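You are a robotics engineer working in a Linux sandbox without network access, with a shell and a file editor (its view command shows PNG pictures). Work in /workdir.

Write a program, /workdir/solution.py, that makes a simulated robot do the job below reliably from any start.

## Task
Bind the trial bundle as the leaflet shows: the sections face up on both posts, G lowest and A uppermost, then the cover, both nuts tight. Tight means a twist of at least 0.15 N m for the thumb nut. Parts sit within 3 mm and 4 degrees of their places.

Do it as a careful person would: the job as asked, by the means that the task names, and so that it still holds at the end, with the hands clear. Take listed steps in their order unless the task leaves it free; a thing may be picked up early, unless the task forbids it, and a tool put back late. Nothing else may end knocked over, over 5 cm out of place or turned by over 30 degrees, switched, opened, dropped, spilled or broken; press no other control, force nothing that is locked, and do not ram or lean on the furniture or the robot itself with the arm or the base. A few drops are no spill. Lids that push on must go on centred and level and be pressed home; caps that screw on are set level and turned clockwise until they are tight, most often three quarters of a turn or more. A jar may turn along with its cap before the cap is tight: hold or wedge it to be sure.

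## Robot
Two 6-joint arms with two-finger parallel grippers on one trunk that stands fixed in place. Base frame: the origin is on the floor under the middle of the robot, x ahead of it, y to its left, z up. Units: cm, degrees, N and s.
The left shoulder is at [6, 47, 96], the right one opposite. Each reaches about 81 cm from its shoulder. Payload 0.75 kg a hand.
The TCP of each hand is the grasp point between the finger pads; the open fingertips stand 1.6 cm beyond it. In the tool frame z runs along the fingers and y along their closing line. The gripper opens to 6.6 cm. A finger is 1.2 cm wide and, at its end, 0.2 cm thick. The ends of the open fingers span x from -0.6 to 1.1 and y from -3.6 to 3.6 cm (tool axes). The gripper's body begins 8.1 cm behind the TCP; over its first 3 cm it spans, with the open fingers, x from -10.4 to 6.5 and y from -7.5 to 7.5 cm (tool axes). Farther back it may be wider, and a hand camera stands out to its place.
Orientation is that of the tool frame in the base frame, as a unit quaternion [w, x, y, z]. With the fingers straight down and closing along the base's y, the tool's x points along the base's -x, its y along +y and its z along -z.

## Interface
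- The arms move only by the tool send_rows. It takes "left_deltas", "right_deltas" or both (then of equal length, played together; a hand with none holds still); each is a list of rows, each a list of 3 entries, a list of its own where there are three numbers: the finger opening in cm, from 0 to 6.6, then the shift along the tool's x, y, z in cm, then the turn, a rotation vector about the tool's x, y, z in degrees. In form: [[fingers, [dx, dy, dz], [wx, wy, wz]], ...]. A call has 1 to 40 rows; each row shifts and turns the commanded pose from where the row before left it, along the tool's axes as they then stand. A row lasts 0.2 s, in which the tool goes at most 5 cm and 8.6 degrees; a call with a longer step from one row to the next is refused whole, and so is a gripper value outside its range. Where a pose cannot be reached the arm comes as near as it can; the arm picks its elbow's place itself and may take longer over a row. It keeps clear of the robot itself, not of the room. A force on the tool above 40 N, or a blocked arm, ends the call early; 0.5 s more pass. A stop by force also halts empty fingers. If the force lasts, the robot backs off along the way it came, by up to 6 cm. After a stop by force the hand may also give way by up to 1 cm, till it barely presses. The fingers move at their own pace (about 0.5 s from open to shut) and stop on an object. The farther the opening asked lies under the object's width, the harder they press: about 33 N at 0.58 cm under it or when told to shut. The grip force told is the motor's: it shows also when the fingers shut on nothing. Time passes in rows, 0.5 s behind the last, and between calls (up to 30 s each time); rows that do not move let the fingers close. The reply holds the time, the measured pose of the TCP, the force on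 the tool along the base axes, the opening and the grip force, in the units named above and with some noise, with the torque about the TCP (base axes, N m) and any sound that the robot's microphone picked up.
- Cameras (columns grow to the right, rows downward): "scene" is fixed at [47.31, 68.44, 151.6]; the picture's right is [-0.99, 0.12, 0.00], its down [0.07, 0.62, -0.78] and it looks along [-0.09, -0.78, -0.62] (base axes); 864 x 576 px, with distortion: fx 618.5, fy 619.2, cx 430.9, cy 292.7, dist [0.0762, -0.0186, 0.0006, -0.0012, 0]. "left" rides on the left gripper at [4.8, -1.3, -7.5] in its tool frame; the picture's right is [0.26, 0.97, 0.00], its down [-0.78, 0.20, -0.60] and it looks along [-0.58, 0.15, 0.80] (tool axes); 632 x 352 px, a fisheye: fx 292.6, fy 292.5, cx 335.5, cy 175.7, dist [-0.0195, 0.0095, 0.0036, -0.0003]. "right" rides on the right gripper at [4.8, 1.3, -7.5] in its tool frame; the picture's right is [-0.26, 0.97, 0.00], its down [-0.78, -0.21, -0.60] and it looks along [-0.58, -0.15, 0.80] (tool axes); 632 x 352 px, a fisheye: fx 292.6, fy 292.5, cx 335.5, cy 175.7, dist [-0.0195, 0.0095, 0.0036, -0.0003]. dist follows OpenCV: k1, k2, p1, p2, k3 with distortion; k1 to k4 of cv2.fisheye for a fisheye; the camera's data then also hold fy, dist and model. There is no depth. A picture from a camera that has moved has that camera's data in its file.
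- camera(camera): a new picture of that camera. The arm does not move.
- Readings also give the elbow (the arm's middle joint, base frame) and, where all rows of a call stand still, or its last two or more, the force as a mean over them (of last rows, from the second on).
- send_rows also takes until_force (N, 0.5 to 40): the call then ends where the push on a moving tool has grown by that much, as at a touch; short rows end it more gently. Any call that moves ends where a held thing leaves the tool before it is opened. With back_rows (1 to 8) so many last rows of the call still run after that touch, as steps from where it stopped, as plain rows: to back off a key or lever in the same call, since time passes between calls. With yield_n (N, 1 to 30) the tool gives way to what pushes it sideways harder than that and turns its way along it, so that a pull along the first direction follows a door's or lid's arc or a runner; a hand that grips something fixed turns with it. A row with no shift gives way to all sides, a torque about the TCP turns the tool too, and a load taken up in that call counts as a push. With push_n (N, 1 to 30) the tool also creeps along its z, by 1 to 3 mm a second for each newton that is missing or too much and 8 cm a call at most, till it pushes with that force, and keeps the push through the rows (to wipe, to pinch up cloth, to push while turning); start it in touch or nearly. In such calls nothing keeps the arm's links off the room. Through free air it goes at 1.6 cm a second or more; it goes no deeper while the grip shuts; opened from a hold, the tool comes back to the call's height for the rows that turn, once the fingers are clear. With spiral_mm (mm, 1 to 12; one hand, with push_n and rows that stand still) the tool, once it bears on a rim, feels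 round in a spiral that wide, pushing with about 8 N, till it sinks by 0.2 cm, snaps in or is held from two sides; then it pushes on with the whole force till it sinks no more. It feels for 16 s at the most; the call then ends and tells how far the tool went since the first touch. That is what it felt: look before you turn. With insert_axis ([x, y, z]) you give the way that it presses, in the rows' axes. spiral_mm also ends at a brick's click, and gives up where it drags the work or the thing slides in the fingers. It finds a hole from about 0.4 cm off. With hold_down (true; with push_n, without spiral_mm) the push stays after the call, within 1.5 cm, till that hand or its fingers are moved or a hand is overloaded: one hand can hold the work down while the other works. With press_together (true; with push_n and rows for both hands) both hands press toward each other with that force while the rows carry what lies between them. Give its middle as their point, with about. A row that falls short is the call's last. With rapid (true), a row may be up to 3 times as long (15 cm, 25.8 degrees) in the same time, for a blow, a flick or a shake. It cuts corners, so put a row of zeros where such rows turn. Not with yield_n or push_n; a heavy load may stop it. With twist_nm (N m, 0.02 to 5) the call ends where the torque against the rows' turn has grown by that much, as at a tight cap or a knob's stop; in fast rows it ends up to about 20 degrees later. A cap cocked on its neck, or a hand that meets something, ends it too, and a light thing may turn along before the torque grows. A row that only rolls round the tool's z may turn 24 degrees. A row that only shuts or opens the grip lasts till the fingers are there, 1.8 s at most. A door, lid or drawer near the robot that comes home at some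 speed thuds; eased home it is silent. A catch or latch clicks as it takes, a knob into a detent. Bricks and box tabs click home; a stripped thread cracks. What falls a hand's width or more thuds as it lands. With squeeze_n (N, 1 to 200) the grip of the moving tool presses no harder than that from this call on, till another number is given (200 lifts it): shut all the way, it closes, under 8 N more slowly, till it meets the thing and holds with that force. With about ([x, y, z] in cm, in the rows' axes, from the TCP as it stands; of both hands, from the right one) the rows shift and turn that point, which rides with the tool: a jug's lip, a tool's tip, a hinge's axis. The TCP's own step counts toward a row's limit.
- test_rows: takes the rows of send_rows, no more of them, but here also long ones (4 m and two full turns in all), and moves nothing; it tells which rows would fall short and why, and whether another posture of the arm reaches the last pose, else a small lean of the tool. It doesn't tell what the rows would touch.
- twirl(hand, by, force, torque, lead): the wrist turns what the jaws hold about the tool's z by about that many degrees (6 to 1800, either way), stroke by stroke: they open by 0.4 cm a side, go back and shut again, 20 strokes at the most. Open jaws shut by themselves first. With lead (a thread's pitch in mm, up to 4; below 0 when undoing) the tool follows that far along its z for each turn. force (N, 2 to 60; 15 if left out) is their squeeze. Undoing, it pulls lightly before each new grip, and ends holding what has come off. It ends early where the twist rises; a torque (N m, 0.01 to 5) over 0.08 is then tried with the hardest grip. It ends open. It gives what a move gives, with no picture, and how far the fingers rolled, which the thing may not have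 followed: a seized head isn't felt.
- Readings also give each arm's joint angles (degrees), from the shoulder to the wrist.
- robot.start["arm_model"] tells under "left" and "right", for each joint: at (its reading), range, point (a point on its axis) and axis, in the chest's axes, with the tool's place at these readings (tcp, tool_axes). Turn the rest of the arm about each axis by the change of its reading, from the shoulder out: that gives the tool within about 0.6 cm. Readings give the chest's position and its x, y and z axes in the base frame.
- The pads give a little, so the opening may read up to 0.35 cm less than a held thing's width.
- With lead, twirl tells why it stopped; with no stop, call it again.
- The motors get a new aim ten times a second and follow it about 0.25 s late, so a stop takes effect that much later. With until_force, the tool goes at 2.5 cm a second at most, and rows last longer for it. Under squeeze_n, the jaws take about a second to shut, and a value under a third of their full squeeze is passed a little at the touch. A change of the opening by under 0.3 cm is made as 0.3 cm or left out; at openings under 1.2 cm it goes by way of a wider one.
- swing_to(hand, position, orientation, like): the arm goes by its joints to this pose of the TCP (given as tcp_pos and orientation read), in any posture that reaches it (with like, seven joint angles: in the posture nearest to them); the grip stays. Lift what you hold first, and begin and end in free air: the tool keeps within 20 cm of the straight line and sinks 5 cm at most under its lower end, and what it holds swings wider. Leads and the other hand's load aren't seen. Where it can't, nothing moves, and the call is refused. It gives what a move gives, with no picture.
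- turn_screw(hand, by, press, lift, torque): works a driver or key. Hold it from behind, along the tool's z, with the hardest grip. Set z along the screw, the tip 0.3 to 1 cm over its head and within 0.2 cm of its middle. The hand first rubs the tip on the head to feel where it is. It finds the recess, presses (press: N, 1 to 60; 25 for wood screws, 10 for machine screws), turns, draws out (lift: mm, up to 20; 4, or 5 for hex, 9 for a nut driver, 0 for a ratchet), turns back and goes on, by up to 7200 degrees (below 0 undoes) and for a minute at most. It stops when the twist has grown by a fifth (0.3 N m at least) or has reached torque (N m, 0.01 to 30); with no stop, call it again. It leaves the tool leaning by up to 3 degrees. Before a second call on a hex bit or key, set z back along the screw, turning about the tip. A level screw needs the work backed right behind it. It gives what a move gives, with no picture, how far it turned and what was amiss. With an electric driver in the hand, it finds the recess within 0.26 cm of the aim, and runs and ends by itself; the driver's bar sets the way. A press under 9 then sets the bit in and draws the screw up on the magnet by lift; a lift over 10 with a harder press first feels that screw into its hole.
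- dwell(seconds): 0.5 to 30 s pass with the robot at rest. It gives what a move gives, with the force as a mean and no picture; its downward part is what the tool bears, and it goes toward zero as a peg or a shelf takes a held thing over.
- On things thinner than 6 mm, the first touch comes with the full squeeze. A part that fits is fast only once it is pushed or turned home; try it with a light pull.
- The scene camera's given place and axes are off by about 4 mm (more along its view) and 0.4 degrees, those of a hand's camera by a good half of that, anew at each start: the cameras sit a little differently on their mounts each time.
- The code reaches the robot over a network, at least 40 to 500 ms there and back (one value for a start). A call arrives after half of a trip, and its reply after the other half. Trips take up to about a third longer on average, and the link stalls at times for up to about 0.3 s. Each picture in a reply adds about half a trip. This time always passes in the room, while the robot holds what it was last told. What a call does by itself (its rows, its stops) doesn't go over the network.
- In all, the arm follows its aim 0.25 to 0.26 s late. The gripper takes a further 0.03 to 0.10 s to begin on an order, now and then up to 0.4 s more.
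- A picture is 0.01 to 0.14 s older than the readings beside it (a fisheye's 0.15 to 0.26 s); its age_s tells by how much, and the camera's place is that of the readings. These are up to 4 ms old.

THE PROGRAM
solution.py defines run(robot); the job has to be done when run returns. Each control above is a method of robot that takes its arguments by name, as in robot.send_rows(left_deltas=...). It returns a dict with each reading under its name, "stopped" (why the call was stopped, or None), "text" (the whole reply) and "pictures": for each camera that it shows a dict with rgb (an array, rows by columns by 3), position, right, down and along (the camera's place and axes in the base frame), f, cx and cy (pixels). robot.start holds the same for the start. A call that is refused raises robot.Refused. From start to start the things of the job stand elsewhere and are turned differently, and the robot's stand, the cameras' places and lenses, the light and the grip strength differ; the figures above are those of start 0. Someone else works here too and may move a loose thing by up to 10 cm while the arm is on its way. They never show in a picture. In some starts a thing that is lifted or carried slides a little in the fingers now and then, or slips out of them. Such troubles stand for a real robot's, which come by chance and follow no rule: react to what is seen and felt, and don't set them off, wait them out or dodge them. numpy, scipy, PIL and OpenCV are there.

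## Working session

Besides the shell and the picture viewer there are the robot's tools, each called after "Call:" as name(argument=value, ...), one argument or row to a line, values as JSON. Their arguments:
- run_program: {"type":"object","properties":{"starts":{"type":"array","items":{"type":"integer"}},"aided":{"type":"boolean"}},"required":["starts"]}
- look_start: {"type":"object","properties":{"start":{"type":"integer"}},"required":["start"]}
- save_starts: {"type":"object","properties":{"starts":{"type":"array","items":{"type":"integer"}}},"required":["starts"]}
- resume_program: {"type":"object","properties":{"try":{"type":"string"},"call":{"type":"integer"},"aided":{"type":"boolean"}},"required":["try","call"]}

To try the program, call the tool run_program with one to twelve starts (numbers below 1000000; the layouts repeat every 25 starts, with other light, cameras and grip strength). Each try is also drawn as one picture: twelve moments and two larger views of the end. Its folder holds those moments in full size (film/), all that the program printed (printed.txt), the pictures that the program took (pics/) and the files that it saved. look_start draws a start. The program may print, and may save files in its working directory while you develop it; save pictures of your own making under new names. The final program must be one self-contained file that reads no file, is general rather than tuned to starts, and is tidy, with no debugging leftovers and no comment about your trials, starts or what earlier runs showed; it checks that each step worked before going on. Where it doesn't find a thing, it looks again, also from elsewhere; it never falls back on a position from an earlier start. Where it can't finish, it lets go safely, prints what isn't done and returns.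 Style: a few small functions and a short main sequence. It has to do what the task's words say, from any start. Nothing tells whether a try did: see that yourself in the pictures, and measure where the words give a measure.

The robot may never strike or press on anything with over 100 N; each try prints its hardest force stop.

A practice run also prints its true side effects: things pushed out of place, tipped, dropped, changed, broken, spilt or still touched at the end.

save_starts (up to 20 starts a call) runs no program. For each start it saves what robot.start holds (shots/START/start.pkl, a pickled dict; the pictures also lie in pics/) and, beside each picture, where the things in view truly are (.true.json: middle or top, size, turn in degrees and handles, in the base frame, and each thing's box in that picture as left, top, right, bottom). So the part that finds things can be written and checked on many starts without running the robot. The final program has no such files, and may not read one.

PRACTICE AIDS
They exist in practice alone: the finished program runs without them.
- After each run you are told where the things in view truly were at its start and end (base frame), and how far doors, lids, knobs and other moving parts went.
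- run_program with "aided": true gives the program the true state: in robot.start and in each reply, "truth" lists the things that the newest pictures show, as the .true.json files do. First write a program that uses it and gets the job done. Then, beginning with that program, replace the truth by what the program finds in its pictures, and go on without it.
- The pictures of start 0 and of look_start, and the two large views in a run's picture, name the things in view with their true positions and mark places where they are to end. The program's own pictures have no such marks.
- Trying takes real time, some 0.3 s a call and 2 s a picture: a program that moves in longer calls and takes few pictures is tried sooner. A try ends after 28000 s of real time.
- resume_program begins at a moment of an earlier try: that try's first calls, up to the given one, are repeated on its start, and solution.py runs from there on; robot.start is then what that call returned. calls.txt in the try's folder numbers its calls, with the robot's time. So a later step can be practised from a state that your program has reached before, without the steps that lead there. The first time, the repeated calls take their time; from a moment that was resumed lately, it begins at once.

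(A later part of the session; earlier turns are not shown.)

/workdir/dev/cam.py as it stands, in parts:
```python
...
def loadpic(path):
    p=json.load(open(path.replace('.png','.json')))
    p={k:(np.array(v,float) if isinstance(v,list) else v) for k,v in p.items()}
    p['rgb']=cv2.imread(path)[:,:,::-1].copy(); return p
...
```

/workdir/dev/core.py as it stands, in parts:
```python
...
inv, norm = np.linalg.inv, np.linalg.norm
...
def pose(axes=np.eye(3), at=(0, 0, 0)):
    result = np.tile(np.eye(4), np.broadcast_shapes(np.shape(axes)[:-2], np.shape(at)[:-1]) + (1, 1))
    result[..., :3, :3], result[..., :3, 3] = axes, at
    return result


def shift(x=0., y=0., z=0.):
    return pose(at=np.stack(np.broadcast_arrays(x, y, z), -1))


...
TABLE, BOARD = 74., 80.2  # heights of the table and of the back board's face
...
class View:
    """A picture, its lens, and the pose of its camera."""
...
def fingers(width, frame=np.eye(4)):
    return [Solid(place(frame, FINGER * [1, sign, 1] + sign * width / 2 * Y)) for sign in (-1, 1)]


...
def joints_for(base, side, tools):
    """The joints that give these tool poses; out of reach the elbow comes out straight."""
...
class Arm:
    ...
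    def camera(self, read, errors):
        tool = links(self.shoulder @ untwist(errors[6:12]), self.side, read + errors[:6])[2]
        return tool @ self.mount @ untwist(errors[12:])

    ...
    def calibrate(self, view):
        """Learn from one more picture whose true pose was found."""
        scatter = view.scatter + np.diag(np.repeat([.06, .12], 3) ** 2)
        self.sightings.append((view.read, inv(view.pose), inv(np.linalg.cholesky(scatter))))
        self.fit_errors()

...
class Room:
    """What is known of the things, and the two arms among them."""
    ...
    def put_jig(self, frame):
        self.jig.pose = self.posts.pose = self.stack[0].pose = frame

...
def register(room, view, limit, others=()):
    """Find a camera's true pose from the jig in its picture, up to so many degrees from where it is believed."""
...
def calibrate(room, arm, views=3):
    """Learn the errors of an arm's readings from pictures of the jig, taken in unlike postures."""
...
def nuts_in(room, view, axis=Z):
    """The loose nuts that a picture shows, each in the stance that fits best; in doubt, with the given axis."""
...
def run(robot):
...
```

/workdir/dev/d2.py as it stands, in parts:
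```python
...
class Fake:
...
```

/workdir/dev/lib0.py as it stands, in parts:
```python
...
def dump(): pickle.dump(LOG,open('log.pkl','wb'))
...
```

Call:
run_program(
  starts=[675,676,677,678,679,680,681,682,683,684,685,686],
)

```text
start 675: the program ran to its end; ended at 2114 s after 1152 calls; force stops 0; side effects: none; picture: runs/060_start675/film.png
truly, at the start (base frame, cm): costs section middle [42.5, 14.3, 83.5], turned -165.0 degrees; exhibits section middle [57.6, -33.9, 83.5], turned -24.0 degrees; letters section middle [39.7, 24.9, 83.5], turned -165.0 degrees; reports section middle [53.1, -43.9, 83.5], turned -24.0 degrees; statements section middle [43.9, 8.9, 83.5], turned -165.0 degrees; orders section middle [55.4, -38.9, 83.5], turned -24.0 degrees; pleadings section middle [41.1, 19.6, 83.5], turned -165.0 degrees; front cover middle [50.9, -49.0, 83.1], turned -24.0 degrees; thumb nut middle [58.0, -25.0, 74.6], turned -169.0 degrees; thumb nut middle [38.1, -22.7, 74.6], turned 101.0 degrees; paper sorter middle [41.8, 16.9, 76.5], turned -75.0 degrees; paper sorter middle [54.3, -41.4, 76.5], turned -114.0 degrees
truly, at the end (base frame, cm): costs section middle [52.8, -10.0, 80.5], turned -90.0 degrees; exhibits section middle [52.8, -10.0, 81.0], turned -90.0 degrees; letters section middle [52.9, -10.1, 81.5], turned -90.0 degrees; reports section middle [52.8, -10.1, 82.2], turned -90.0 degrees; statements section middle [52.8, -10.1, 82.8], turned -90.0 degrees; orders section middle [52.9, -10.0, 83.4], turned -90.0 degrees; pleadings section middle [52.9, -10.0, 83.8], turned -90.0 degrees; front cover middle [53.6, -10.1, 84.2], turned -90.0 degrees; thumb nut middle [59.8, -14.1, 84.9], turned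 77.0 degrees; thumb nut middle [59.8, -6.1, 84.9], turned 44.0 degrees
The bundle is bound.

start 676: the program ran to its end; ended at 1600 s after 816 calls; force stops 0; side effects: none; picture: runs/060_start676/film.png
truly, at the start (base frame, cm): costs section middle [40.8, 3.5, 83.5], turned -153.0 degrees; exhibits section middle [44.3, -49.8, 83.5], turned -18.0 degrees; letters section middle [35.9, 13.3, 83.5], turned -153.0 degrees; reports section middle [40.9, -60.2, 83.5], turned -18.0 degrees; statements section middle [43.3, -1.4, 83.5], turned -153.0 degrees; orders section middle [42.6, -55.0, 83.5], turned -18.0 degrees; pleadings section middle [38.4, 8.4, 83.5], turned -153.0 degrees; front cover middle [39.2, -65.5, 83.1], turned -18.0 degrees; thumb nut middle [38.7, -16.4, 74.6], turned -33.0 degrees; thumb nut middle [37.8, -30.5, 74.6], turned -178.0 degrees; paper sorter middle [39.6, 5.9, 76.5], turned -63.0 degrees; back board middle [48.5, -25.0, 82.7], turned -90.0 degrees
truly, at the end (base frame, cm): costs section middle [47.9, -25.1, 80.5], turned -90.0 degrees; exhibits section middle [47.9, -25.0, 81.0], turned -90.0 degrees; letters section middle [47.9, -25.0, 81.6], turned -90.0 degrees; reports section middle [47.9, -25.0, 82.2], turned -90.0 degrees; statements section middle [47.9, -25.0, 82.8], turned -90.0 degrees; orders section middle [47.9, -25.1, 83.4], turned -90.0 degrees; pleadings section middle [47.8, -24.9, 83.8], turned -90.0 degrees; front cover middle [48.5, -24.8, 84.2], turned -91.0 degrees; thumb nut middle [54.8, -29.0, 84.9], turned -75.0 degrees; thumb nut middle [54.8, -21.0, 84.9], turned 173.0 degrees
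The bundle is bound.

start 677: the program ran to its end; ended at 954 s after 485 calls; force stops 0; side effects: none; picture: runs/060_start677/film.png
truly, at the start (base frame, cm): costs section middle [45.7, 8.5, 83.5], turned -164.0 degrees; exhibits section middle [41.9, -36.2, 83.5], turned -11.0 degrees; letters section middle [42.6, 19.1, 83.5], turned -164.0 degrees; reports section middle [39.7, -46.9, 83.5], turned -11.0 degrees; statements section middle [47.2, 3.2, 83.5], turned -164.0 degrees; orders section middle [40.8, -41.6, 83.5], turned -11.0 degrees; pleadings section middle [44.2, 13.8, 83.5], turned -164.0 degrees; front cover middle [38.6, -52.3, 83.1], turned -11.0 degrees; thumb nut middle [40.4, -6.0, 74.6], turned -70.0 degrees; thumb nut middle [40.6, -21.3, 74.6], turned -74.0 degrees; back board middle [53.5, -20.0, 82.7], turned -90.0 degrees; paper sorter middle [44.9, 11.2, 76.5], turned -74.0 degrees; paper sorter middle [40.3, -44.3, 76.5], turned -101.0 degrees
truly, at the end (base frame, cm): costs section middle [52.7, -20.2, 80.5], turned -90.0 degrees; exhibits section middle [52.7, -20.2, 81.0], turned -89.0 degrees; letters section middle [52.7, -20.1, 81.6], turned -90.0 degrees; reports section middle [52.8, -20.1, 82.2], turned -90.0 degrees; statements section middle [52.7, -20.2, 82.8], turned -90.0 degrees; orders section middle [52.7, -20.2, 83.4], turned -90.0 degrees; pleadings section middle [52.7, -20.2, 83.8], turned -89.0 degrees; front cover middle [54.7, -50.8, 76.7], turned -109.0 degrees; thumb nut middle [40.4, -6.0, 74.6], turned -70.0 degrees; thumb nut middle [40.6, -21.3, 74.6], turned -74.0 degrees
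Stopped, as the right hand has lost its load. Not in place: cover, a nut, a nut.

start 678: the program ran to its end; ended at 1475 s after 794 calls; force stops 0; side effects: none; picture: runs/060_start678/film.png
truly, at the start (base frame, cm): costs section middle [48.0, 15.0, 83.5], turned 158.0 degrees; exhibits section middle [38.7, -34.0, 83.5], turned 30.0 degrees; letters section middle [52.1, 25.2, 83.5], turned 158.0 degrees; reports section middle [44.2, -43.5, 83.5], turned 30.0 degrees; statements section middle [46.0, 9.9, 83.5], turned 158.0 degrees; orders section middle [41.4, -38.8, 83.5], turned 30.0 degrees; pleadings section middle [50.1, 20.1, 83.5], turned 158.0 degrees; front cover middle [47.0, -48.3, 83.1], turned 30.0 degrees; thumb nut middle [31.6, -20.9, 74.6], turned 79.0 degrees; thumb nut middle [45.0, -0.3, 74.6], turned 115.0 degrees; back board middle [48.5, -15.0, 82.7], turned -90.0 degrees; paper sorter middle [49.0, 17.5, 76.5], turned -112.0 degrees
truly, at the end (base frame, cm): 
Stopped, as a nut can't be taken up. Not in place: a nut.

start 679: the program ran to its end; ended at 1579 s after 753 calls; force stops 0; side effects: none; picture: runs/060_start679/film.png
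truly, at the start (base frame, cm): costs section middle [44.4, 4.7, 83.5], turned -145.0 degrees; exhibits section middle [52.2, -45.3, 83.5], turned -35.0 degrees; letters section middle [38.1, 13.7, 83.5], turned -145.0 degrees; reports section middle [45.9, -54.3, 83.5], turned -35.0 degrees; statements section middle [47.6, 0.2, 83.5], turned -145.0 degrees; orders section middle [49.1, -49.8, 83.5], turned -35.0 degrees; pleadings section middle [41.3, 9.2, 83.5], turned -145.0 degrees; front cover middle [42.7, -58.8, 83.1], turned -35.0 degrees; thumb nut middle [31.6, -11.5, 74.6], turned -71.0 degrees; thumb nut middle [29.5, -24.7, 74.6], turned 165.0 degrees; paper sorter middle [42.8, 7.0, 76.5], turned -55.0 degrees; paper sorter middle [47.5, -52.0, 76.5], turned -125.0 degrees; back board middle [43.5, -20.0, 82.7], turned -90.0 degrees
truly, at the end (base frame, cm): costs section middle [42.6, -20.0, 80.5], turned -90.0 degrees; exhibits section middle [42.8, -20.0, 80.9], turned -90.0 degrees; letters section middle [42.7, -20.0, 81.5], turned -90.0 degrees; reports section middle [42.7, -20.0, 82.2], turned -90.0 degrees; statements section middle [42.7, -20.0, 82.8], turned -90.0 degrees; orders section middle [42.7, -20.0, 83.4], turned -90.0 degrees; pleadings section middle [42.7, -20.0, 83.8], turned -90.0 degrees; front cover middle [43.4, -20.0, 84.2], turned -89.0 degrees; thumb nut middle [49.6, -24.0, 84.9], turned -124.0 degrees; thumb nut middle [49.6, -16.0, 84.9], turned 86.0 degrees
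The bundle is bound.

start 680: the program ran to its end; ended at 218 s after 115 calls; force stops 0; side effects: none; picture: runs/060_start680/film.png
truly, at the start (base frame, cm): costs section middle [43.3, 4.8, 83.5], turned -157.0 degrees; exhibits section middle [35.0, -49.9, 83.5], turned 34.0 degrees; letters section middle [39.0, 14.9, 83.5], turned -157.0 degrees; reports section middle [41.1, -59.1, 83.5], turned 34.0 degrees; statements section middle [45.4, -0.3, 83.5], turned -157.0 degrees; orders section middle [38.0, -54.5, 83.5], turned 34.0 degrees; pleadings section middle [41.2, 9.8, 83.5], turned -157.0 degrees; front cover middle [44.1, -63.7, 83.1], turned 34.0 degrees; thumb nut middle [32.2, -13.3, 74.6], turned 69.0 degrees; thumb nut middle [37.5, -38.7, 74.6], turned 156.0 degrees; paper sorter middle [42.2, 7.3, 76.5], turned -67.0 degrees; back board middle [48.5, -25.0, 82.7], turned -90.0 degrees
truly, at the end (base frame, cm): costs section middle [47.7, -25.2, 80.5], turned -89.0 degrees; exhibits section middle [35.0, -49.9, 83.5], turned 34.0 degrees; letters section middle [39.0, 14.9, 83.5], turned -157.0 degrees; reports section middle [41.1, -59.1, 83.5], turned 34.0 degrees; statements section middle [45.4, -0.3, 83.5], turned -157.0 degrees; orders section middle [38.0, -54.5, 83.5], turned 34.0 degrees; pleadings section middle [41.2, 9.8, 83.5], turned -157.0 degrees; front cover middle [44.1, -63.7, 83.1], turned 34.0 degrees; thumb nut middle [32.2, -13.3, 74.6], turned 69.0 degrees; thumb nut middle [37.5, -38.7, 74.6], turned 156.0 degrees; back board middle [48.5, -25.0, 82.7], turned -90.0 degrees; paper sorter middle [39.6, -56.8, 76.5], turned -56.0 degrees
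Stopped, as the right arm was stopped on its way: out of reach. Not in place: section F, section E, section D, section C, section B, section A, cover, a nut, a nut.

start 681: the program ran to its end; ended at 1905 s after 909 calls; force stops 0; side effects: none; picture: runs/060_start681/film.png
truly, at the start (base frame, cm): costs section middle [40.3, 3.9, 83.5], turned -149.0 degrees; exhibits section middle [51.3, -43.1, 83.5], turned -2.0 degrees; letters section middle [34.6, 13.3, 83.5], turned -149.0 degrees; reports section middle [51.1, -54.1, 83.5], turned -2.0 degrees; statements section middle [43.2, -0.8, 83.5], turned -149.0 degrees; orders section middle [51.2, -48.6, 83.5], turned -2.0 degrees; pleadings section middle [37.5, 8.6, 83.5], turned -149.0 degrees; front cover middle [50.9, -59.6, 83.1], turned -2.0 degrees; thumb nut middle [38.1, -23.7, 74.6], turned 37.0 degrees; thumb nut middle [37.6, -36.0, 74.6], turned 97.0 degrees; back board middle [48.5, -25.0, 82.7], turned -90.0 degrees; paper sorter middle [38.9, 6.2, 76.5], turned -59.0 degrees; paper sorter middle [51.1, -51.4, 76.5], turned -92.0 degrees; leaflet middle [76.2, -28.6, 87.3], turned -97.0 degrees
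truly, at the end (base frame, cm): costs section middle [47.8, -25.1, 80.5], turned -89.0 degrees; exhibits section middle [47.7, -25.1, 81.0], turned -89.0 degrees; letters section middle [47.7, -25.1, 81.5], turned -89.0 degrees; reports section middle [47.8, -25.0, 82.2], turned -90.0 degrees; statements section middle [47.7, -25.0, 82.8], turned -89.0 degrees; orders section middle [47.7, -25.0, 83.4], turned -89.0 degrees; pleadings section middle [47.8, -24.8, 83.8], turned -90.0 degrees; front cover middle [48.5, -24.8, 84.2], turned -90.0 degrees; thumb nut middle [54.7, -28.9, 84.9], turned -41.0 degrees; thumb nut middle [54.6, -20.9, 84.9], turned 51.0 degrees
The bundle is bound.

start 682: the program ran to its end; ended at 1730 s after 883 calls; force stops 0; side effects: none; picture: runs/060_start682/film.png
truly, at the start (base frame, cm): costs section middle [47.7, 2.5, 83.5], turned 167.0 degrees; exhibits section middle [41.5, -47.7, 83.5], turned -15.0 degrees; letters section middle [50.2, 13.2, 83.5], turned 167.0 degrees; reports section middle [38.7, -58.3, 83.5], turned -15.0 degrees; statements section middle [46.5, -2.9, 83.5], turned 167.0 degrees; orders section middle [40.1, -53.0, 83.5], turned -15.0 degrees; pleadings section middle [48.9, 7.8, 83.5], turned 167.0 degrees; front cover middle [37.3, -63.7, 83.1], turned -15.0 degrees; thumb nut middle [34.0, -39.5, 74.6], turned 163.0 degrees; thumb nut middle [40.5, -40.2, 74.6], turned 117.0 degrees; back board middle [43.5, -25.0, 82.7], turned -90.0 degrees; paper sorter middle [48.3, 5.1, 76.5], turned -103.0 degrees; leaflet middle [65.7, -30.5, 87.3], turned -84.0 degrees
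truly, at the end (base frame, cm): costs section middle [42.8, -25.0, 80.5], turned -91.0 degrees; exhibits section middle [42.7, -25.1, 81.0], turned -90.0 degrees; letters section middle [42.8, -25.1, 81.5], turned -90.0 degrees; reports section middle [42.8, -25.1, 82.2], turned -90.0 degrees; statements section middle [42.8, -25.0, 82.8], turned -90.0 degrees; orders section middle [42.7, -25.0, 83.4], turned -90.0 degrees; pleadings section middle [42.7, -25.0, 83.8], turned -90.0 degrees; front cover middle [43.5, -25.0, 84.2], turned -91.0 degrees; thumb nut middle [49.7, -21.1, 84.9], turned 157.0 degrees; thumb nut middle [49.7, -29.1, 84.9], turned -46.0 degrees
The bundle is bound.

start 683: the program ran to its end; ended at 1593 s after 888 calls; force stops 0; side effects: none; picture: runs/060_start683/film.png
truly, at the start (base frame, cm): costs section middle [47.2, 11.7, 83.5], turned 178.0 degrees; exhibits section middle [42.2, -37.3, 83.5], turned -10.0 degrees; letters section middle [47.7, 22.7, 83.5], turned 178.0 degrees; reports section middle [40.4, -48.1, 83.5], turned -10.0 degrees; statements section middle [47.0, 6.2, 83.5], turned 178.0 degrees; orders section middle [41.3, -42.7, 83.5], turned -10.0 degrees; pleadings section middle [47.4, 17.2, 83.5], turned 178.0 degrees; front cover middle [39.4, -53.5, 83.1], turned -10.0 degrees; thumb nut middle [36.1, -18.1, 74.6], turned -93.0 degrees; thumb nut middle [31.8, -4.4, 74.6], turned -78.0 degrees; paper sorter middle [47.3, 14.4, 76.5], turned -92.0 degrees; back board middle [48.5, -15.0, 82.7], turned -90.0 degrees
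truly, at the end (base frame, cm): costs section middle [47.9, -15.0, 80.5], turned -90.0 degrees; exhibits section middle [47.9, -15.0, 80.9], turned -90.0 degrees; letters section middle [47.9, -15.0, 81.5], turned -90.0 degrees; reports section middle [47.9, -15.0, 82.2], turned -90.0 degrees; statements section middle [47.9, -14.9, 82.8], turned -90.0 degrees; orders section middle [47.9, -14.9, 83.4], turned -90.0 degrees; pleadings section middle [47.9, -15.0, 83.8], turned -90.0 degrees; front cover middle [48.5, -14.9, 84.2], turned -90.0 degrees; thumb nut middle [54.8, -11.0, 84.9], turned 155.0 degrees; thumb nut middle [54.8, -19.0, 84.9], turned -67.0 degrees
The bundle is bound.

start 684: the program ran to its end; ended at 1779 s after 996 calls; force stops 0; side effects: none; picture: runs/060_start684/film.png
truly, at the start (base frame, cm): costs section middle [47.9, 8.9, 83.5], turned -179.0 degrees; exhibits section middle [40.8, -41.9, 83.5], turned -7.0 degrees; letters section middle [47.8, 19.9, 83.5], turned -179.0 degrees; reports section middle [39.5, -52.8, 83.5], turned -7.0 degrees; statements section middle [48.0, 3.4, 83.5], turned -179.0 degrees; orders section middle [40.2, -47.3, 83.5], turned -7.0 degrees; pleadings section middle [47.8, 14.4, 83.5], turned -179.0 degrees; front cover middle [38.9, -58.3, 83.1], turned -7.0 degrees; thumb nut middle [57.7, -2.6, 74.6], turned 10.0 degrees; thumb nut middle [34.7, -23.2, 74.6], turned 83.0 degrees; back board middle [53.5, -20.0, 82.7], turned -90.0 degrees; paper sorter middle [47.9, 11.7, 76.5], turned -89.0 degrees; paper sorter middle [39.8, -50.1, 76.5], turned -97.0 degrees
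truly, at the end (base frame, cm): costs section middle [52.9, -19.9, 80.5], turned -90.0 degrees; exhibits section middle [52.9, -19.9, 80.9], turned -90.0 degrees; letters section middle [52.9, -19.9, 81.5], turned -90.0 degrees; reports section middle [52.9, -19.9, 82.2], turned -90.0 degrees; statements section middle [52.9, -19.9, 82.8], turned -90.0 degrees; orders section middle [52.9, -19.9, 83.4], turned -90.0 degrees; pleadings section middle [52.9, -19.9, 83.8], turned -89.0 degrees; front cover middle [53.7, -19.8, 84.2], turned -90.0 degrees; thumb nut middle [59.8, -15.9, 84.9], turned -133.0 degrees; thumb nut middle [59.8, -23.9, 84.9], turned -146.0 degrees
The bundle is bound.

start 685: the program ran to its end; ended at 1653 s after 826 calls; force stops 0; side effects: none; picture: runs/060_start685/film.png
truly, at the start (base frame, cm): costs section middle [48.8, 8.7, 83.5], turned 175.0 degrees; exhibits section middle [47.8, -44.9, 83.5], turned -31.0 degrees; letters section middle [49.8, 19.7, 83.5], turned 175.0 degrees; reports section middle [42.1, -54.3, 83.5], turned -31.0 degrees; statements section middle [48.4, 3.3, 83.5], turned 175.0 degrees; orders section middle [45.0, -49.6, 83.5], turned -31.0 degrees; pleadings section middle [49.3, 14.2, 83.5], turned 175.0 degrees; front cover middle [39.2, -59.0, 83.1], turned -31.0 degrees; thumb nut middle [30.7, -10.5, 74.6], turned -147.0 degrees; back board middle [43.5, -20.0, 82.7], turned -90.0 degrees; paper sorter middle [49.1, 11.5, 76.5], turned -95.0 degrees
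truly, at the end (base frame, cm): costs section middle [42.7, -19.9, 80.5], turned -90.0 degrees; exhibits section middle [42.7, -19.9, 81.0], turned -90.0 degrees; letters section middle [42.8, -19.9, 81.5], turned -90.0 degrees; reports section middle [42.8, -19.9, 82.2], turned -90.0 degrees; statements section middle [42.7, -19.9, 82.8], turned -90.0 degrees; orders section middle [42.7, -19.9, 83.4], turned -90.0 degrees; pleadings section middle [42.8, -20.0, 83.8], turned -90.0 degrees; front cover middle [43.5, -19.9, 84.2], turned -90.0 degrees; thumb nut middle [49.7, -23.9, 84.9], turned 157.0 degrees; thumb nut middle [49.7, -15.9, 84.9], turned 30.0 degrees
The bundle is bound.

start 686: the program ran to its end; ended at 1600 s after 879 calls; force stops 0; side effects: none; picture: runs/060_start686/film.png
truly, at the start (base frame, cm): costs section middle [41.9, 3.9, 83.5], turned -178.0 degrees; exhibits section middle [58.3, -42.7, 83.5], turned 19.0 degrees; letters section middle [41.5, 14.9, 83.5], turned -178.0 degrees; reports section middle [61.8, -53.2, 83.5], turned 19.0 degrees; statements section middle [42.2, -1.6, 83.5], turned -178.0 degrees; orders section middle [60.0, -48.0, 83.5], turned 19.0 degrees; pleadings section middle [41.7, 9.4, 83.5], turned -178.0 degrees; front cover middle [63.5, -58.4, 83.1], turned 19.0 degrees; thumb nut middle [43.2, -14.7, 74.6], turned -59.0 degrees; thumb nut middle [43.7, -7.2, 74.6], turned 62.0 degrees; paper sorter middle [41.8, 6.6, 76.5], turned -88.0 degrees
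truly, at the end (base frame, cm): costs section middle [52.8, -20.0, 80.5], turned -90.0 degrees; exhibits section middle [52.8, -19.9, 80.9], turned -90.0 degrees; letters section middle [52.9, -20.0, 81.5], turned -90.0 degrees; reports section middle [52.9, -20.0, 82.2], turned -90.0 degrees; statements section middle [52.9, -20.0, 82.8], turned -90.0 degrees; orders section middle [53.0, -19.9, 83.4], turned -90.0 degrees; pleadings section middle [52.9, -19.7, 83.8], turned -91.0 degrees; front cover middle [53.6, -20.0, 84.2], turned -89.0 degrees; thumb nut middle [59.8, -15.9, 84.9], turned 179.0 degrees; thumb nut middle [59.8, -23.9, 84.9], turned 64.0 degrees
The bundle is bound.
```

```bash
cd /workdir; ls runs/060_start680; tail -12 runs/060_start680/calls.txt | cut -c1-300; cat dev/rep.py; cat dev/rig.py
```

```text
calls.txt
film
film.png
pics
printed.txt
solution.py
104 192.3 s camera
105 193.4 s swing_to
106 197.8 s send_rows
107 198.9 s send_rows
108 203.2 s swing_to
109 210.8 s send_rows
110 212.1 s send_rows
111 212.9 s swing_to
112 214.4 s send_rows
113 215.7 s send_rows
114 216.6 s swing_to
115 217.6 s send_rows
import re,ast,numpy as np
from scipy.spatial.transform import Rotation as R
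def replies(path):
    out=[]
    for blk in open(path).read().split('\n#'):
        L=blk.lstrip('#').split('\n'); d={'head':L[0],'extra':[]}
        for l in L[1:]:
            k,_,v=l.partition(': ')
            try: d[k]=ast.literal_eval(v)
            except Exception: d['extra'].append(l)
        out.append(d)
    return out
def axes(d,h='right'):
    w,*x=d[h+'_orientation']; return R.from_quat([*x,w]).as_matrix()
"""dev harness: checkpoints, timing, view log"""
from d2 import *
import time, os, traceback, gzip, copy as _copy
ROOM=[None]
def log(*a):
    if not ROOM[0]: return print(*a)
    with open('log.txt','a') as o: print(*a,file=o)
class Spy:
    """counts calls so that checkpoints can be resumed"""
    def __init__(s,robot): s._r=robot; s.n=0; s.start=robot.start; s.Refused=robot.Refused; s.truth=robot.start.get('truth')
    def __getattr__(s,k):
        f=getattr(s._r,k)
        def g(**kw):
            s.n+=1; r=f(**kw)
            if r.get('truth'): s.truth=r['truth']
            if r.get('stopped') and 'spiral_mm' in kw: log('  RUB',s.n,r['stopped'][30:70],r['text'].split('first touch:')[-1][:22].strip())
            elif r.get('stopped'): print('  STOP',s.n,k,r['stopped'][:70]); log('  STOP',s.n,k,r['stopped'],[(t['name'][:9],t['centre'],t['tilt']) for t in s.truth or []])
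            if 'heard' in r.get('text','') or 'sound' in r.get('text',''): log('  SOUND',s.n,[l for l in r['text'].split('\n') if 'heard' in l or 'sound' in l])
            with open('replies.txt','a') as o: o.write(f'#{s.n} {sys._getframe(1).f_code.co_name}<{sys._getframe(2).f_code.co_name}<{sys._getframe(3).f_code.co_name} {k} {({a:(len(b) if "deltas" in a else b) for a,b in kw.items()})}\n{r.get("text")}\n')
            return r
        return g
def bare(room,f):
    r=room.robot; keep=[(a,a.reply) for a in(room.left,room.right)]
    room.robot=room.left.robot=room.right.robot=None
    for a,rep in keep: a.reply={k:v for k,v in rep.items() if k!='pictures'}
    try: f(r)
    finally: room.robot=room.left.robot=room.right.robot=r
def save(room,tag):
    bare(room,lambda r:pickle.dump((room,r.n,r.start),open(f'ck_{tag}.pkl','wb')))
    log(f'== {tag} at call {room.robot.n} cpu {time.process_time():.0f}')
def begin(robot):
    ROOM[0]=Room(Spy(robot)); return ROOM[0]
def load(robot,path):
    room,n,start=pickle.load(open('/workdir/'+path,'rb')); r=Spy(robot); r.n=n; r.start=start; room.robot=room.left.robot=room.right.robot=r; ROOM[0]=room
    room.stand=Room(r).stand; [a.__dict__.setdefault('squeeze',200) for a in(room.left,room.right)]; room.__dict__.setdefault('bound',[])
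    return room
_look=core.Arm.look
def look(arm):
    v=_look(arm); room=ROOM[0]
    bare(room,lambda r:pickle.dump((room,arm.hand,v.lens,v.fingers,v.pose,v.read,r.truth),open(f'look{r.n:03d}.pkl','wb')))
    return v
core.Arm.look=look
def relook(path):
    room,hand,lens,fingers,p,read,truth=pickle.load(open('/workdir/'+path,'rb')); v=View(lens,fingers); v.pose,v.read=p,read
    return room,getattr(room,hand),v,truth
_fit=core.fit
def logged(view,shown,free,others=(),*a):
    met=_fit(view,shown,free,others,*a); views=[view]
    if ROOM[0] and sys._getframe(1).f_code.co_name!='see_nut': cv2.imwrite(f'fit{ROOM[0].robot.n:03d}_{sys._getframe(1).f_code.co_name}.jpg',overlay(views[0],shown,others,scale=1.5 if views[0].fingers else 1),[cv2.IMWRITE_JPEG_QUALITY,88])
    return met
core.fit=logged
NAMES=dict(zip(['costs','exhibits','letters','reports','statements','orders','pleadings','front'],[e[0] for e in STACK]))
def true_of(name):
    T=ROOM[0].robot.truth if ROOM[0] else None
    for t in T or []:
        n=t['name'].split()[0]
        if NAMES.get(n,n)==name: return t
def true_holes(plate):
    t,b=true_of(plate.name),true_of('back')
    if not(t and b): return ''
    a=np.radians(t['yaw']+90); L=(6.2 if plate.name=='cover' else 6.9); k=np.radians(t['tilt'])
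    d=np.array(t['centre'])+L*np.array([np.cos(a)*np.cos(k),np.sin(a),-np.sin(k)])-b['centre']-[6.2,0,2.7+plate.thickness/2]
    return f"true {d} yaw {t['yaw']+90:.0f} tilt {t['tilt']}"
QUIET=['settle','lag']
def true_nuts():
    return ' '.join(f"T{t['centre'][:2]}{t['foot_top_z']} y{t['yaw']:.0f} t{t['tilt']}" for t in (ROOM[0].robot.truth if ROOM[0] else None) or [] if t['name'].startswith('thumb') and norm(np.array(t['centre'])-ROOM[0].right.tool[:3,3])<7)
def _print(*a,**k):
    if a[0] in QUIET:
        with open('quiet.txt','a') as o: print(ROOM[0].robot.n,*a,file=o)
        return
    if a[0]=='held' and a[4]==1 and abs(a[3][:3]).max()<.5 and abs(a[3][3:]).max()<2.5 and a[2][0]>.7*a[2][1]: return
    if a[0] in('holes','lies'):
        p=[p for p in ROOM[0].plates if p not in ROOM[0].stack][0]; a=(*a,true_holes(p))
    if a[0] in('nut','over','down','seat','stroke'): a=(*a,true_nuts())
    log(ROOM[0].robot.n if ROOM[0] else '',*a)
core.print=_print
def load_look(robot,d,n):
    start=load(robot,f'{d}/ck_survey.pkl').robot; start.n=n; room=relook(f'{d}/look{n:03d}.pkl')[0]
    room.robot=room.left.robot=room.right.robot=start; ROOM[0]=room; return room
```

View /workdir/runs/060_start677/film.png

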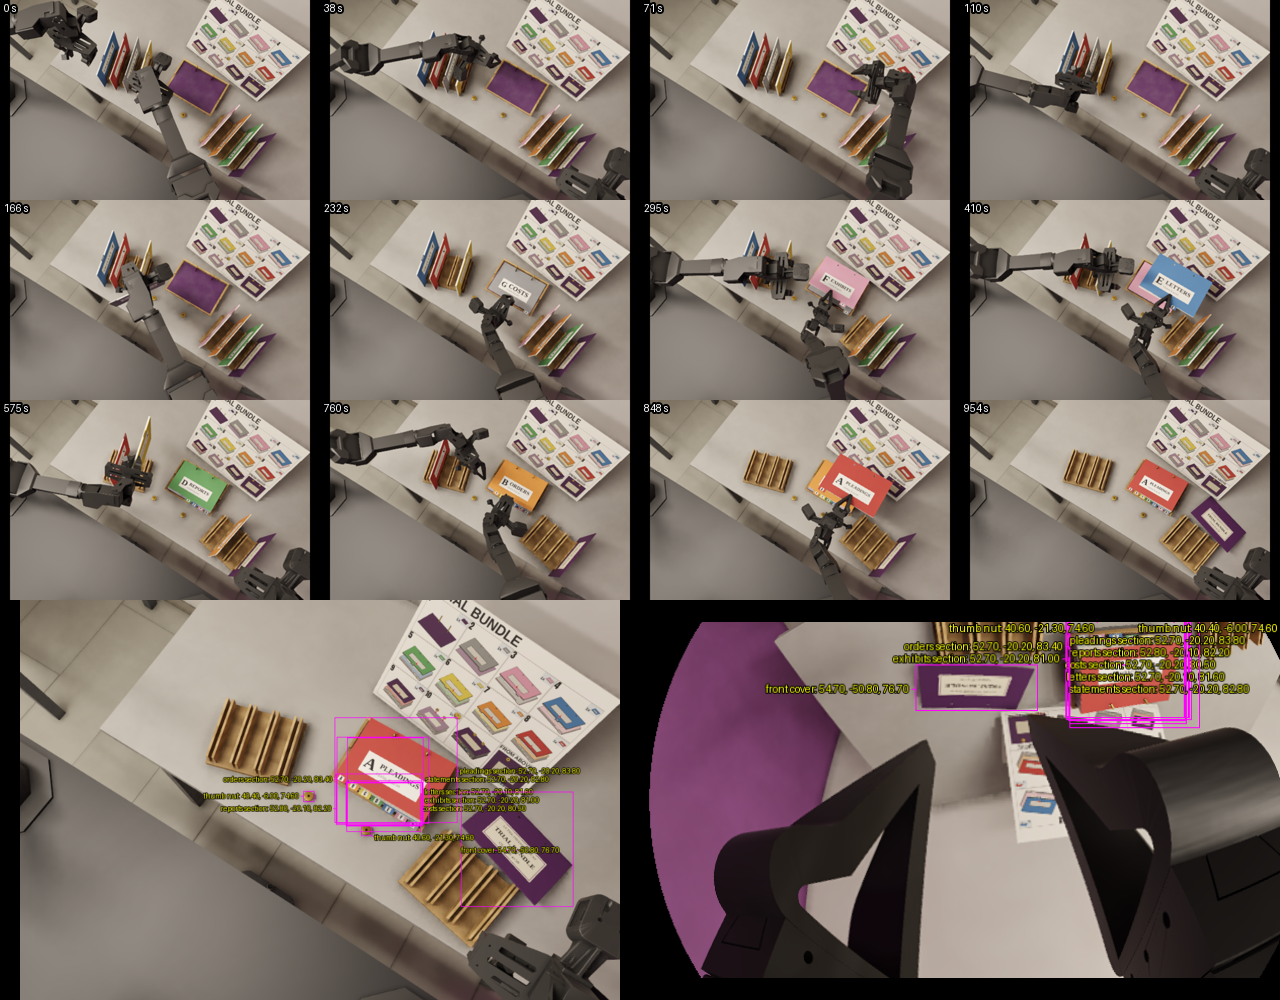

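View /workdir/runs/060_start678/film.png

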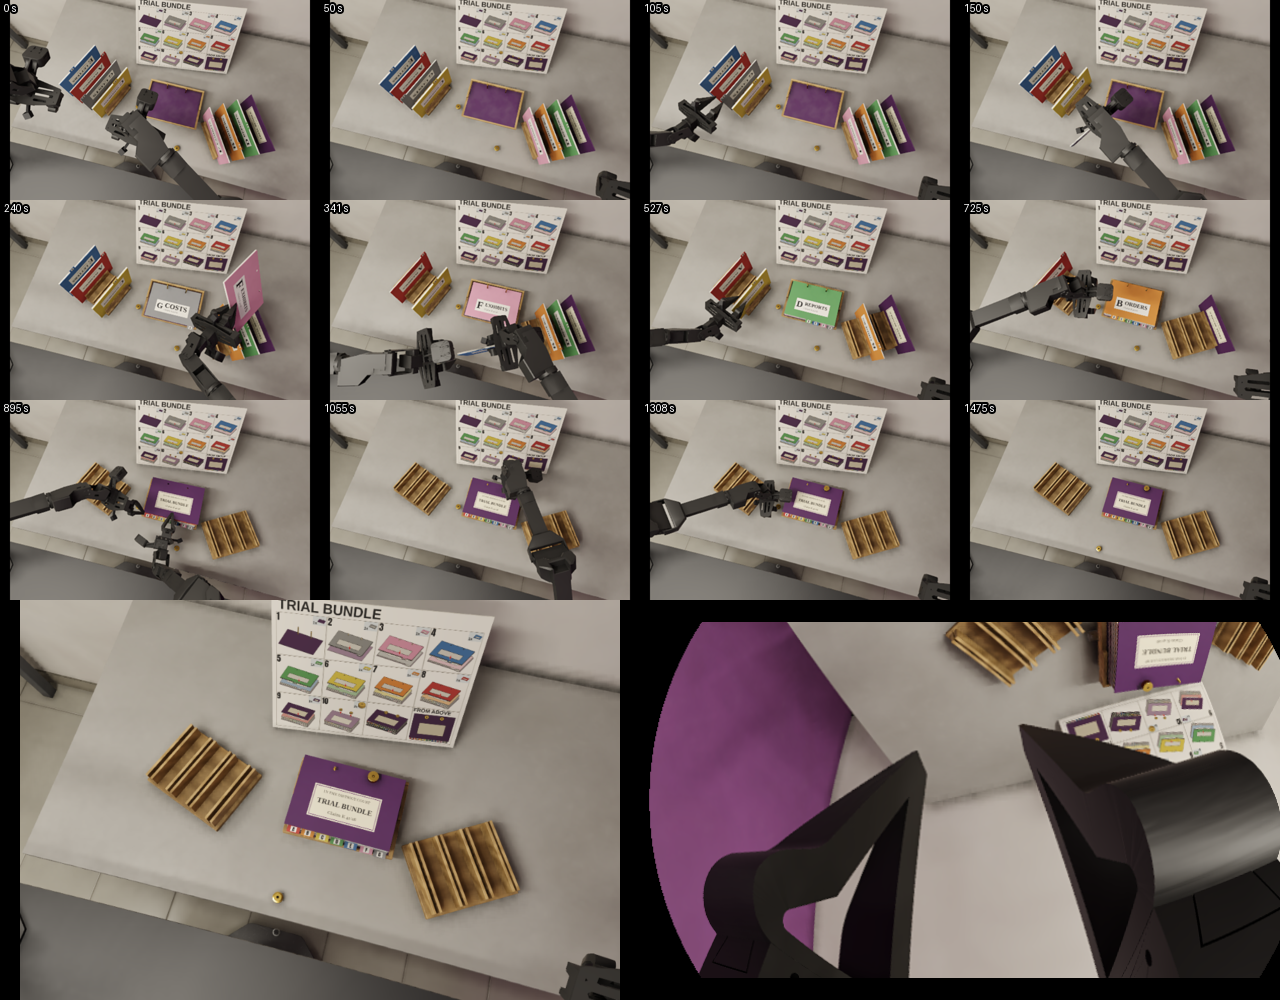

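```bash
cd /workdir && awk '$2>1270' runs/060_start678/calls.txt | awk '{printf "%s:%s:%s ", $1,$2,substr($4,1,3)}'; echo; ls runs/060_start678/pics | tail -40 | tr '\n' ' '; cat dev/mont.py
```

```text
696:1270.9:dwe 697:1271.1:cam 698:1273.3:swi 699:1276.0:sen 700:1277.1:dwe 701:1277.3:cam 702:1282.4:swi 703:1287.1:sen 704:1288.9:swi 705:1293.9:sen 706:1295.0:sen 707:1296.1:dwe 708:1296.3:cam 709:1300.0:swi 710:1300.9:sen 711:1303.0:sen 712:1304.0:sen 713:1305.7:sen 714:1306.8:sen 715:1308.3:sen 716:1309.8:sen 717:1310.8:sen 718:1312.3:sen 719:1313.3:swi 720:1317.4:sen 721:1318.6:dwe 722:1318.8:cam 723:1320.5:swi 724:1321.5:sen 725:1323.0:sen 726:1324.0:sen 727:1325.1:sen 728:1326.4:sen 729:1327.3:swi 730:1332.6:sen 731:1334.5:swi 732:1339.0:sen 733:1340.0:sen 734:1341.2:dwe 735:1341.4:cam 736:1345.1:swi 737:1346.0:sen 738:1348.0:sen 739:1349.3:sen 740:1350.4:sen 741:1352.4:sen 742:1354.3:swi 743:1355.2:sen 744:1356.3:sen 745:1357.4:dwe 746:1357.6:cam 747:1362.1:swi 748:1368.9:sen 749:1370.0:dwe 750:1370.2:cam 751:1374.1:sen 752:1375.9:swi 753:1380.8:sen 754:1382.0:dwe 755:1382.1:cam 756:1386.6:swi 757:1392.7:sen 758:1393.8:sen 759:1395.0:dwe 760:1395.2:cam 761:1399.6:swi 762:1402.3:sen 763:1403.5:dwe 764:1403.6:cam 765:1407.4:sen 766:1409.1:swi 767:1414.1:sen 768:1415.2:dwe 769:1415.4:cam 770:1419.9:swi 771:1426.0:sen 772:1427.1:sen 773:1428.3:dwe 774:1428.4:cam 775:1432.7:swi 776:1435.4:sen 777:1436.6:dwe 778:1436.8:cam 779:1440.5:sen 780:1442.3:swi 781:1447.3:sen 782:1448.4:dwe 783:1448.6:cam 784:1453.1:swi 785:1459.3:sen 786:1460.4:sen 787:1461.6:dwe 788:1461.8:cam 789:1465.8:sen 790:1466.8:swi 791:1471.8:sen 792:1473.1:sen 793:1474.0:swi 794:1475.1:sen 
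608_right.json 608_right.png 619_right.json 619_right.png 633_right.json 633_right.png 642_right.json 642_right.png 749_right.json 749_right.png 754_right.json 754_right.png 758_right.json 758_right.png 765_left.json 765_left.png 780_left.json 780_left.png 793_right.json 793_right.png 804_right.json 804_right.png 808_right.json 808_right.png 814_right.json 814_right.png 819_right.json 819_right.png 823_right.json 823_right.png 828_right.json 828_right.png 833_right.json 833_right.png 837_right.json 837_right.png 842_right.json 842_right.png 848_right.json 848_right.png import sys, cv2, numpy as np
def mont(files,out,cols=2,scale=1.0,rot=False,label=True):
    ims=[]
    for f in files:
        im=cv2.imread(f) if isinstance(f,str) else f
        if rot: im=im[::-1,::-1].copy()
        if scale!=1: im=cv2.resize(im,None,fx=scale,fy=scale,interpolation=cv2.INTER_CUBIC if scale>1 else cv2.INTER_AREA)
        if isinstance(f,str) and label: cv2.putText(im,f.split('/')[-1],(5,18),0,0.55,(0,255,255),1)
        ims.append(im)
    H=max(i.shape[0] for i in ims); W=max(i.shape[1] for i in ims)
    ims=[cv2.copyMakeBorder(i,0,H-i.shape[0],0,W-i.shape[1],0) for i in ims]
    while len(ims)%cols: ims.append(np.zeros_like(ims[0]))
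    cv2.imwrite(out,np.vstack([np.hstack(ims[i:i+cols]) for i in range(0,len(ims),cols)]))
if __name__=='__main__':
    mont(sys.argv[5:],sys.argv[1],int(sys.argv[2]),float(sys.argv[3]),sys.argv[4]=='1')
```

```bash
cd /workdir && P=runs/060_start678/pics; python3 dev/mont.py view/a.png 3 .8 0 $P/793_right.png $P/804_right.png $P/808_right.png $P/814_right.png $P/819_right.png $P/823_right.png $P/828_right.png $P/833_right.png $P/837_right.png
```

```text
(no output)
```

View /workdir/view/a.png

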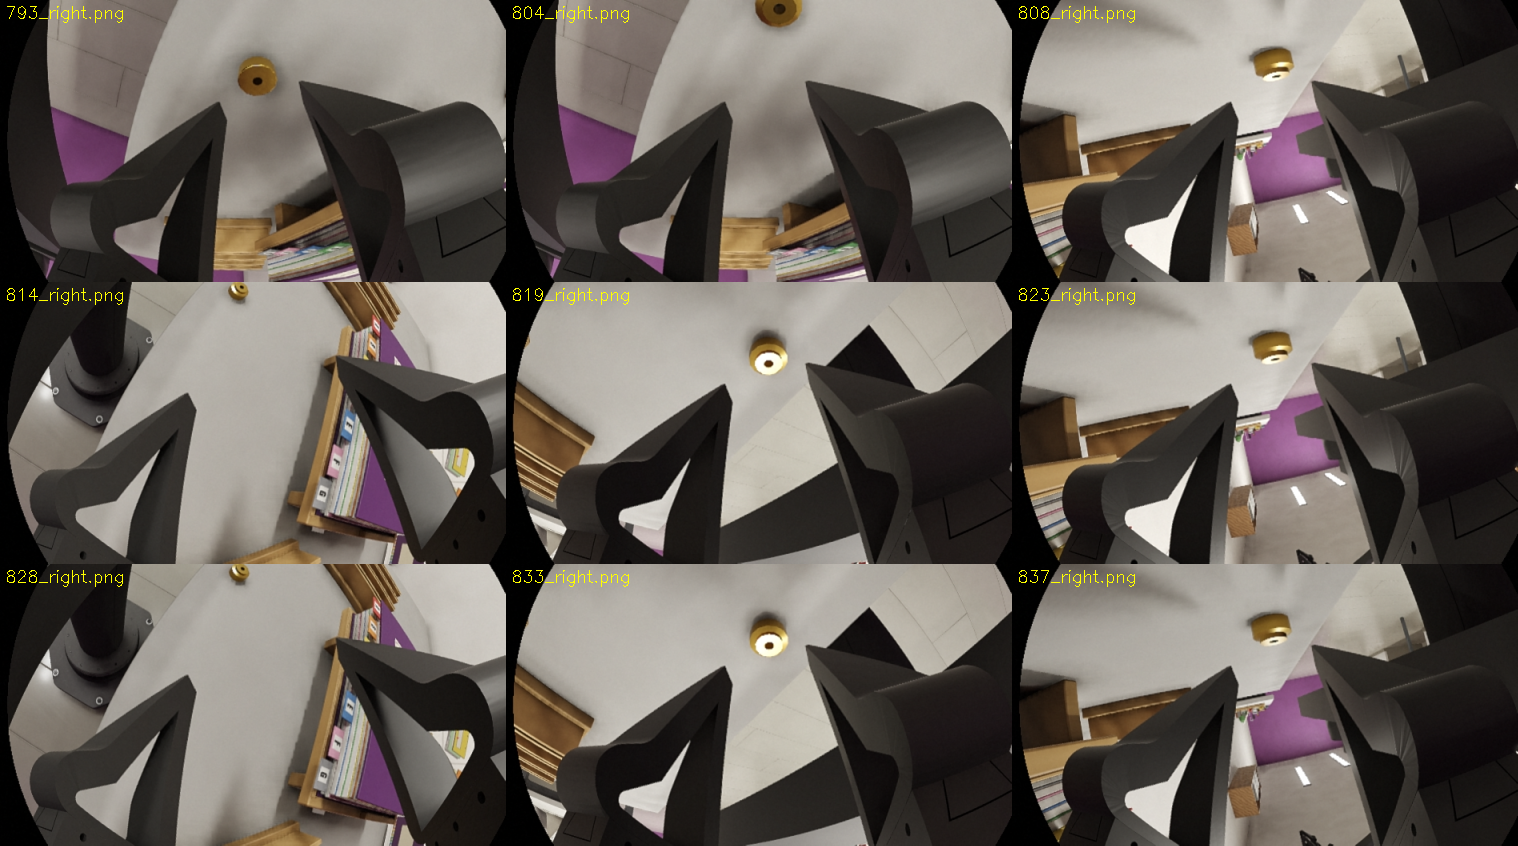

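```bash
cd /workdir && cat runs/060_start678/pics/808_right.json; echo; cat dev/d2.py | head -60; ls shots | tr '\n' ' ' | cut -c1-600
```

```text
{"position": [28.94, -18.18, 79.15], "right": [-0.9681, -0.2096, 0.1372], "down": [0.1306, 0.0448, 0.9904], "along": [-0.2137, 0.9768, -0.016], "f": 292.6, "cx": 335.5, "cy": 175.7, "fy": 292.5, "dist": [-0.0195, 0.0095, 0.0036, -0.0003], "model": "fisheye", "age_s": 0.24}
import sys; sys.path.insert(0,'/workdir/dev')
from core import *
import core, pickle, glob
from cam import loadpic
from mont import mont
np.set_printoptions(precision=2,suppress=True,linewidth=200)
def overlay(view,shown,others=(),scale=2,reach=2,crop=None,wire=(),gamma=1):
    im=cv2.resize(view.lens['rgb'][:,:,::-1],None,fx=scale,fy=scale,interpolation=cv2.INTER_CUBIC)
    if gamma!=1: im=(255*(im/255)**gamma).astype(np.uint8)
    for b in shown:
        pts,n,miss,w=crossings(view,b,[*shown,*others],reach)
        if not len(pts): continue
        px=view.project(pts)
        for p,nn,m,ww in zip(px,n,miss,w):
            c=(0,255,0) if ww>0 and abs(m)<1.2 else (0,0,255)
            cv2.circle(im,tuple(np.round(((p+.5)*scale-.5)*16).astype(int)),14,c,-1,cv2.LINE_AA,4)
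    for b in wire:
        for s in b.solids:
            px=(view.project(place(b.pose,s.points))+.5)*scale-.5
            cv2.polylines(im,[cv2.convexHull(px.astype(np.int32))],True,(255,255,0),1)
    if crop is not None:
        c=((view.project(np.array([crop[0]]))[0])*scale).astype(int); h=crop[1]
        im=cv2.copyMakeBorder(im,h,h,h,h,0); c=np.clip(c,0,np.array(im.shape[1::-1])-2*h); im=im[c[1]:c[1]+2*h,c[0]:c[0]+2*h]
    return im
class Fake:
    def __init__(s,n): s.start=pickle.load(open(f'/workdir/shots/{n}/start.pkl','rb'))
0 1 10 11 115 12 13 14 15 16 17 18 19 2 20 200 201 202 203 204 205 206 207 208 209 21 210 211 212 213 214 215 216 217 218 219 22 220 221 222 223 224 225 226 227 228 229 23 230 231 232 233 234 235 236 237 238 239 24 240 241 242 243 244 245 246 247 248 249 25 26 265 27 28 29 290 3 315 340 365 390 4 415 440 465 490 5 6 601 604 7 8 9 
```

Call:
save_starts(
  starts=[677,678,680],
)

```text
shots/677: start.pkl, pics/000_scene.true.json, pics/000_right.true.json, pics/000_left.true.json
shots/678: start.pkl, pics/000_scene.true.json, pics/000_right.true.json, pics/000_left.true.json
shots/680: start.pkl, pics/000_scene.true.json, pics/000_right.true.json, pics/000_left.true.json
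```

```bash
cd /workdir && cat > dev/replay.py <<'E'
"""rebuild a calibrated room from an unlogged run's pictures"""
from d2 import *
import os
def see(arm,path,width=6.6):
    arm.width=width; v=View(loadpic(path),fingers(width,inv(arm.mount)))
    v.read=joints_for(arm.shoulder,arm.side,v.pose@inv(arm.mount)); v.pose=arm.camera(v.read,arm.errors); return v
def rebuild(run,jig,n=4):
    s=int(run.split('start')[1]); room=Room(Fake(s)); room.put_jig(shift(jig[0]+6.2,jig[1],BOARD)); room.unseen=[]
    for arm in room.left,room.right:
        for p in sorted(glob.glob(f'/workdir/runs/{run}/pics/*_{arm.hand}.png'))[:n+1]:
            if '/000_' in p: continue
            v=see(arm,p)
            if register(room,v,4 if len(arm.sightings)>1 else 10): arm.calibrate(v)
    return room
E
grep -n "def loadpic" -A6 dev/cam.py; cat > /tmp/t.py <<'E'
import sys; sys.path.insert(0,'/workdir/dev')
from replay import *
room=rebuild('060_start678',(48.5,-15)); room.stack+=room.plates
arm=room.right; print(len(arm.sightings),arm.errors)
P='/workdir/runs/060_start678/pics/'
v=see(arm,P+'814_right.png'); print(register(room,v,3)); arm.calibrate(v)
pickle.dump(room,open('/tmp/r678.pkl','wb'))
core.print=lambda *a:print(*a) if a[0]!='nut' else 0
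for n in 804,808,814,819,823,837:
    v=see(arm,P+f'{n}_right.png',3.5 if n!=814 else 6.6); print(n,v.pose[:3,3])
    for nut in nuts_in(room,v): print('  ',nut.pose[:3,3],nut.pose[:3,2],nut.met)
E
python3 /tmp/t.py
```

```text
3:def loadpic(path):
4-    p=json.load(open(path.replace('.png','.json')))
5-    p={k:(np.array(v,float) if isinstance(v,list) else v) for k,v in p.items()}
6-    p['rgb']=cv2.imread(path)[:,:,::-1].copy(); return p
7-def campose(p):
8-    T=np.eye(4); R=np.array([p['right'],p['down'],p['along']]).T
9-    T[:3,:3]=Rot.from_matrix(R).as_matrix(); T[:3,3]=p['position']; return T
4 [-1.49  0.04 -0.07  4.02 -1.22  4.38 -0.53 -0.09 -0.   -0.01 -0.01 -0.04  0.12 -0.06  0.16 -0.08  0.11  0.09]
False
804 [24.65 -3.12 86.16]
spots [] []
808 [ 29.11 -18.4   79.22]
spots [0.76] [27.7  -6.25 74.  ]
stance [0, 31, 0, 0, 0, 0, 0, 0, 0, 0, 0, 0, 0, 0, 0, 0, 0, 0, 0, 0]
   [27.68 -5.45 75.39] [-0.  0. -1.] [40 49]
814 [ 26.19 -26.8   93.55]
spots [0.65] [27.7  -5.75 74.  ]
stance [21, 36, 11, 15, 19, 21, 12, 16, 20, 14, 19, 16, 30, 36, 24, 21, 19, 11, 10, 15]
   [27.58 -5.56 75.3 ] [-0.  0. -1.] [38 40]
819 [ 32.59 -11.72  86.44]
spots [0.5] [27.95 -5.75 74.  ]
stance [28, 50, 16, 0, 0, 11, 13, 15, 12, 17, 0, 0, 0, 0, 0, 0, 0, 0, 0, 0]
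   [27.54 -5.34 75.32] [-0.  0. -1.] [52 54]
823 [ 29.11 -18.45  79.18]
spots [0.77] [27.7  -6.25 74.  ]
stance [0, 35, 0, 0, 0, 0, 0, 0, 0, 0, 0, 0, 0, 0, 0, 0, 0, 0, 0, 0]
   [27.66 -5.37 75.39] [-0.  0. -1.] [42 49]
837 [ 28.77 -18.42  79.1 ]
spots [0.75] [27.7  -6.25 74.  ]
stance [0, 43, 0, 0, 0, 0, 0, 0, 0, 0, 0, 0, 0, 0, 0, 0, 0, 0, 0, 0]
   [27.66 -5.44 75.38] [-0.  0. -1.] [46 49]
```

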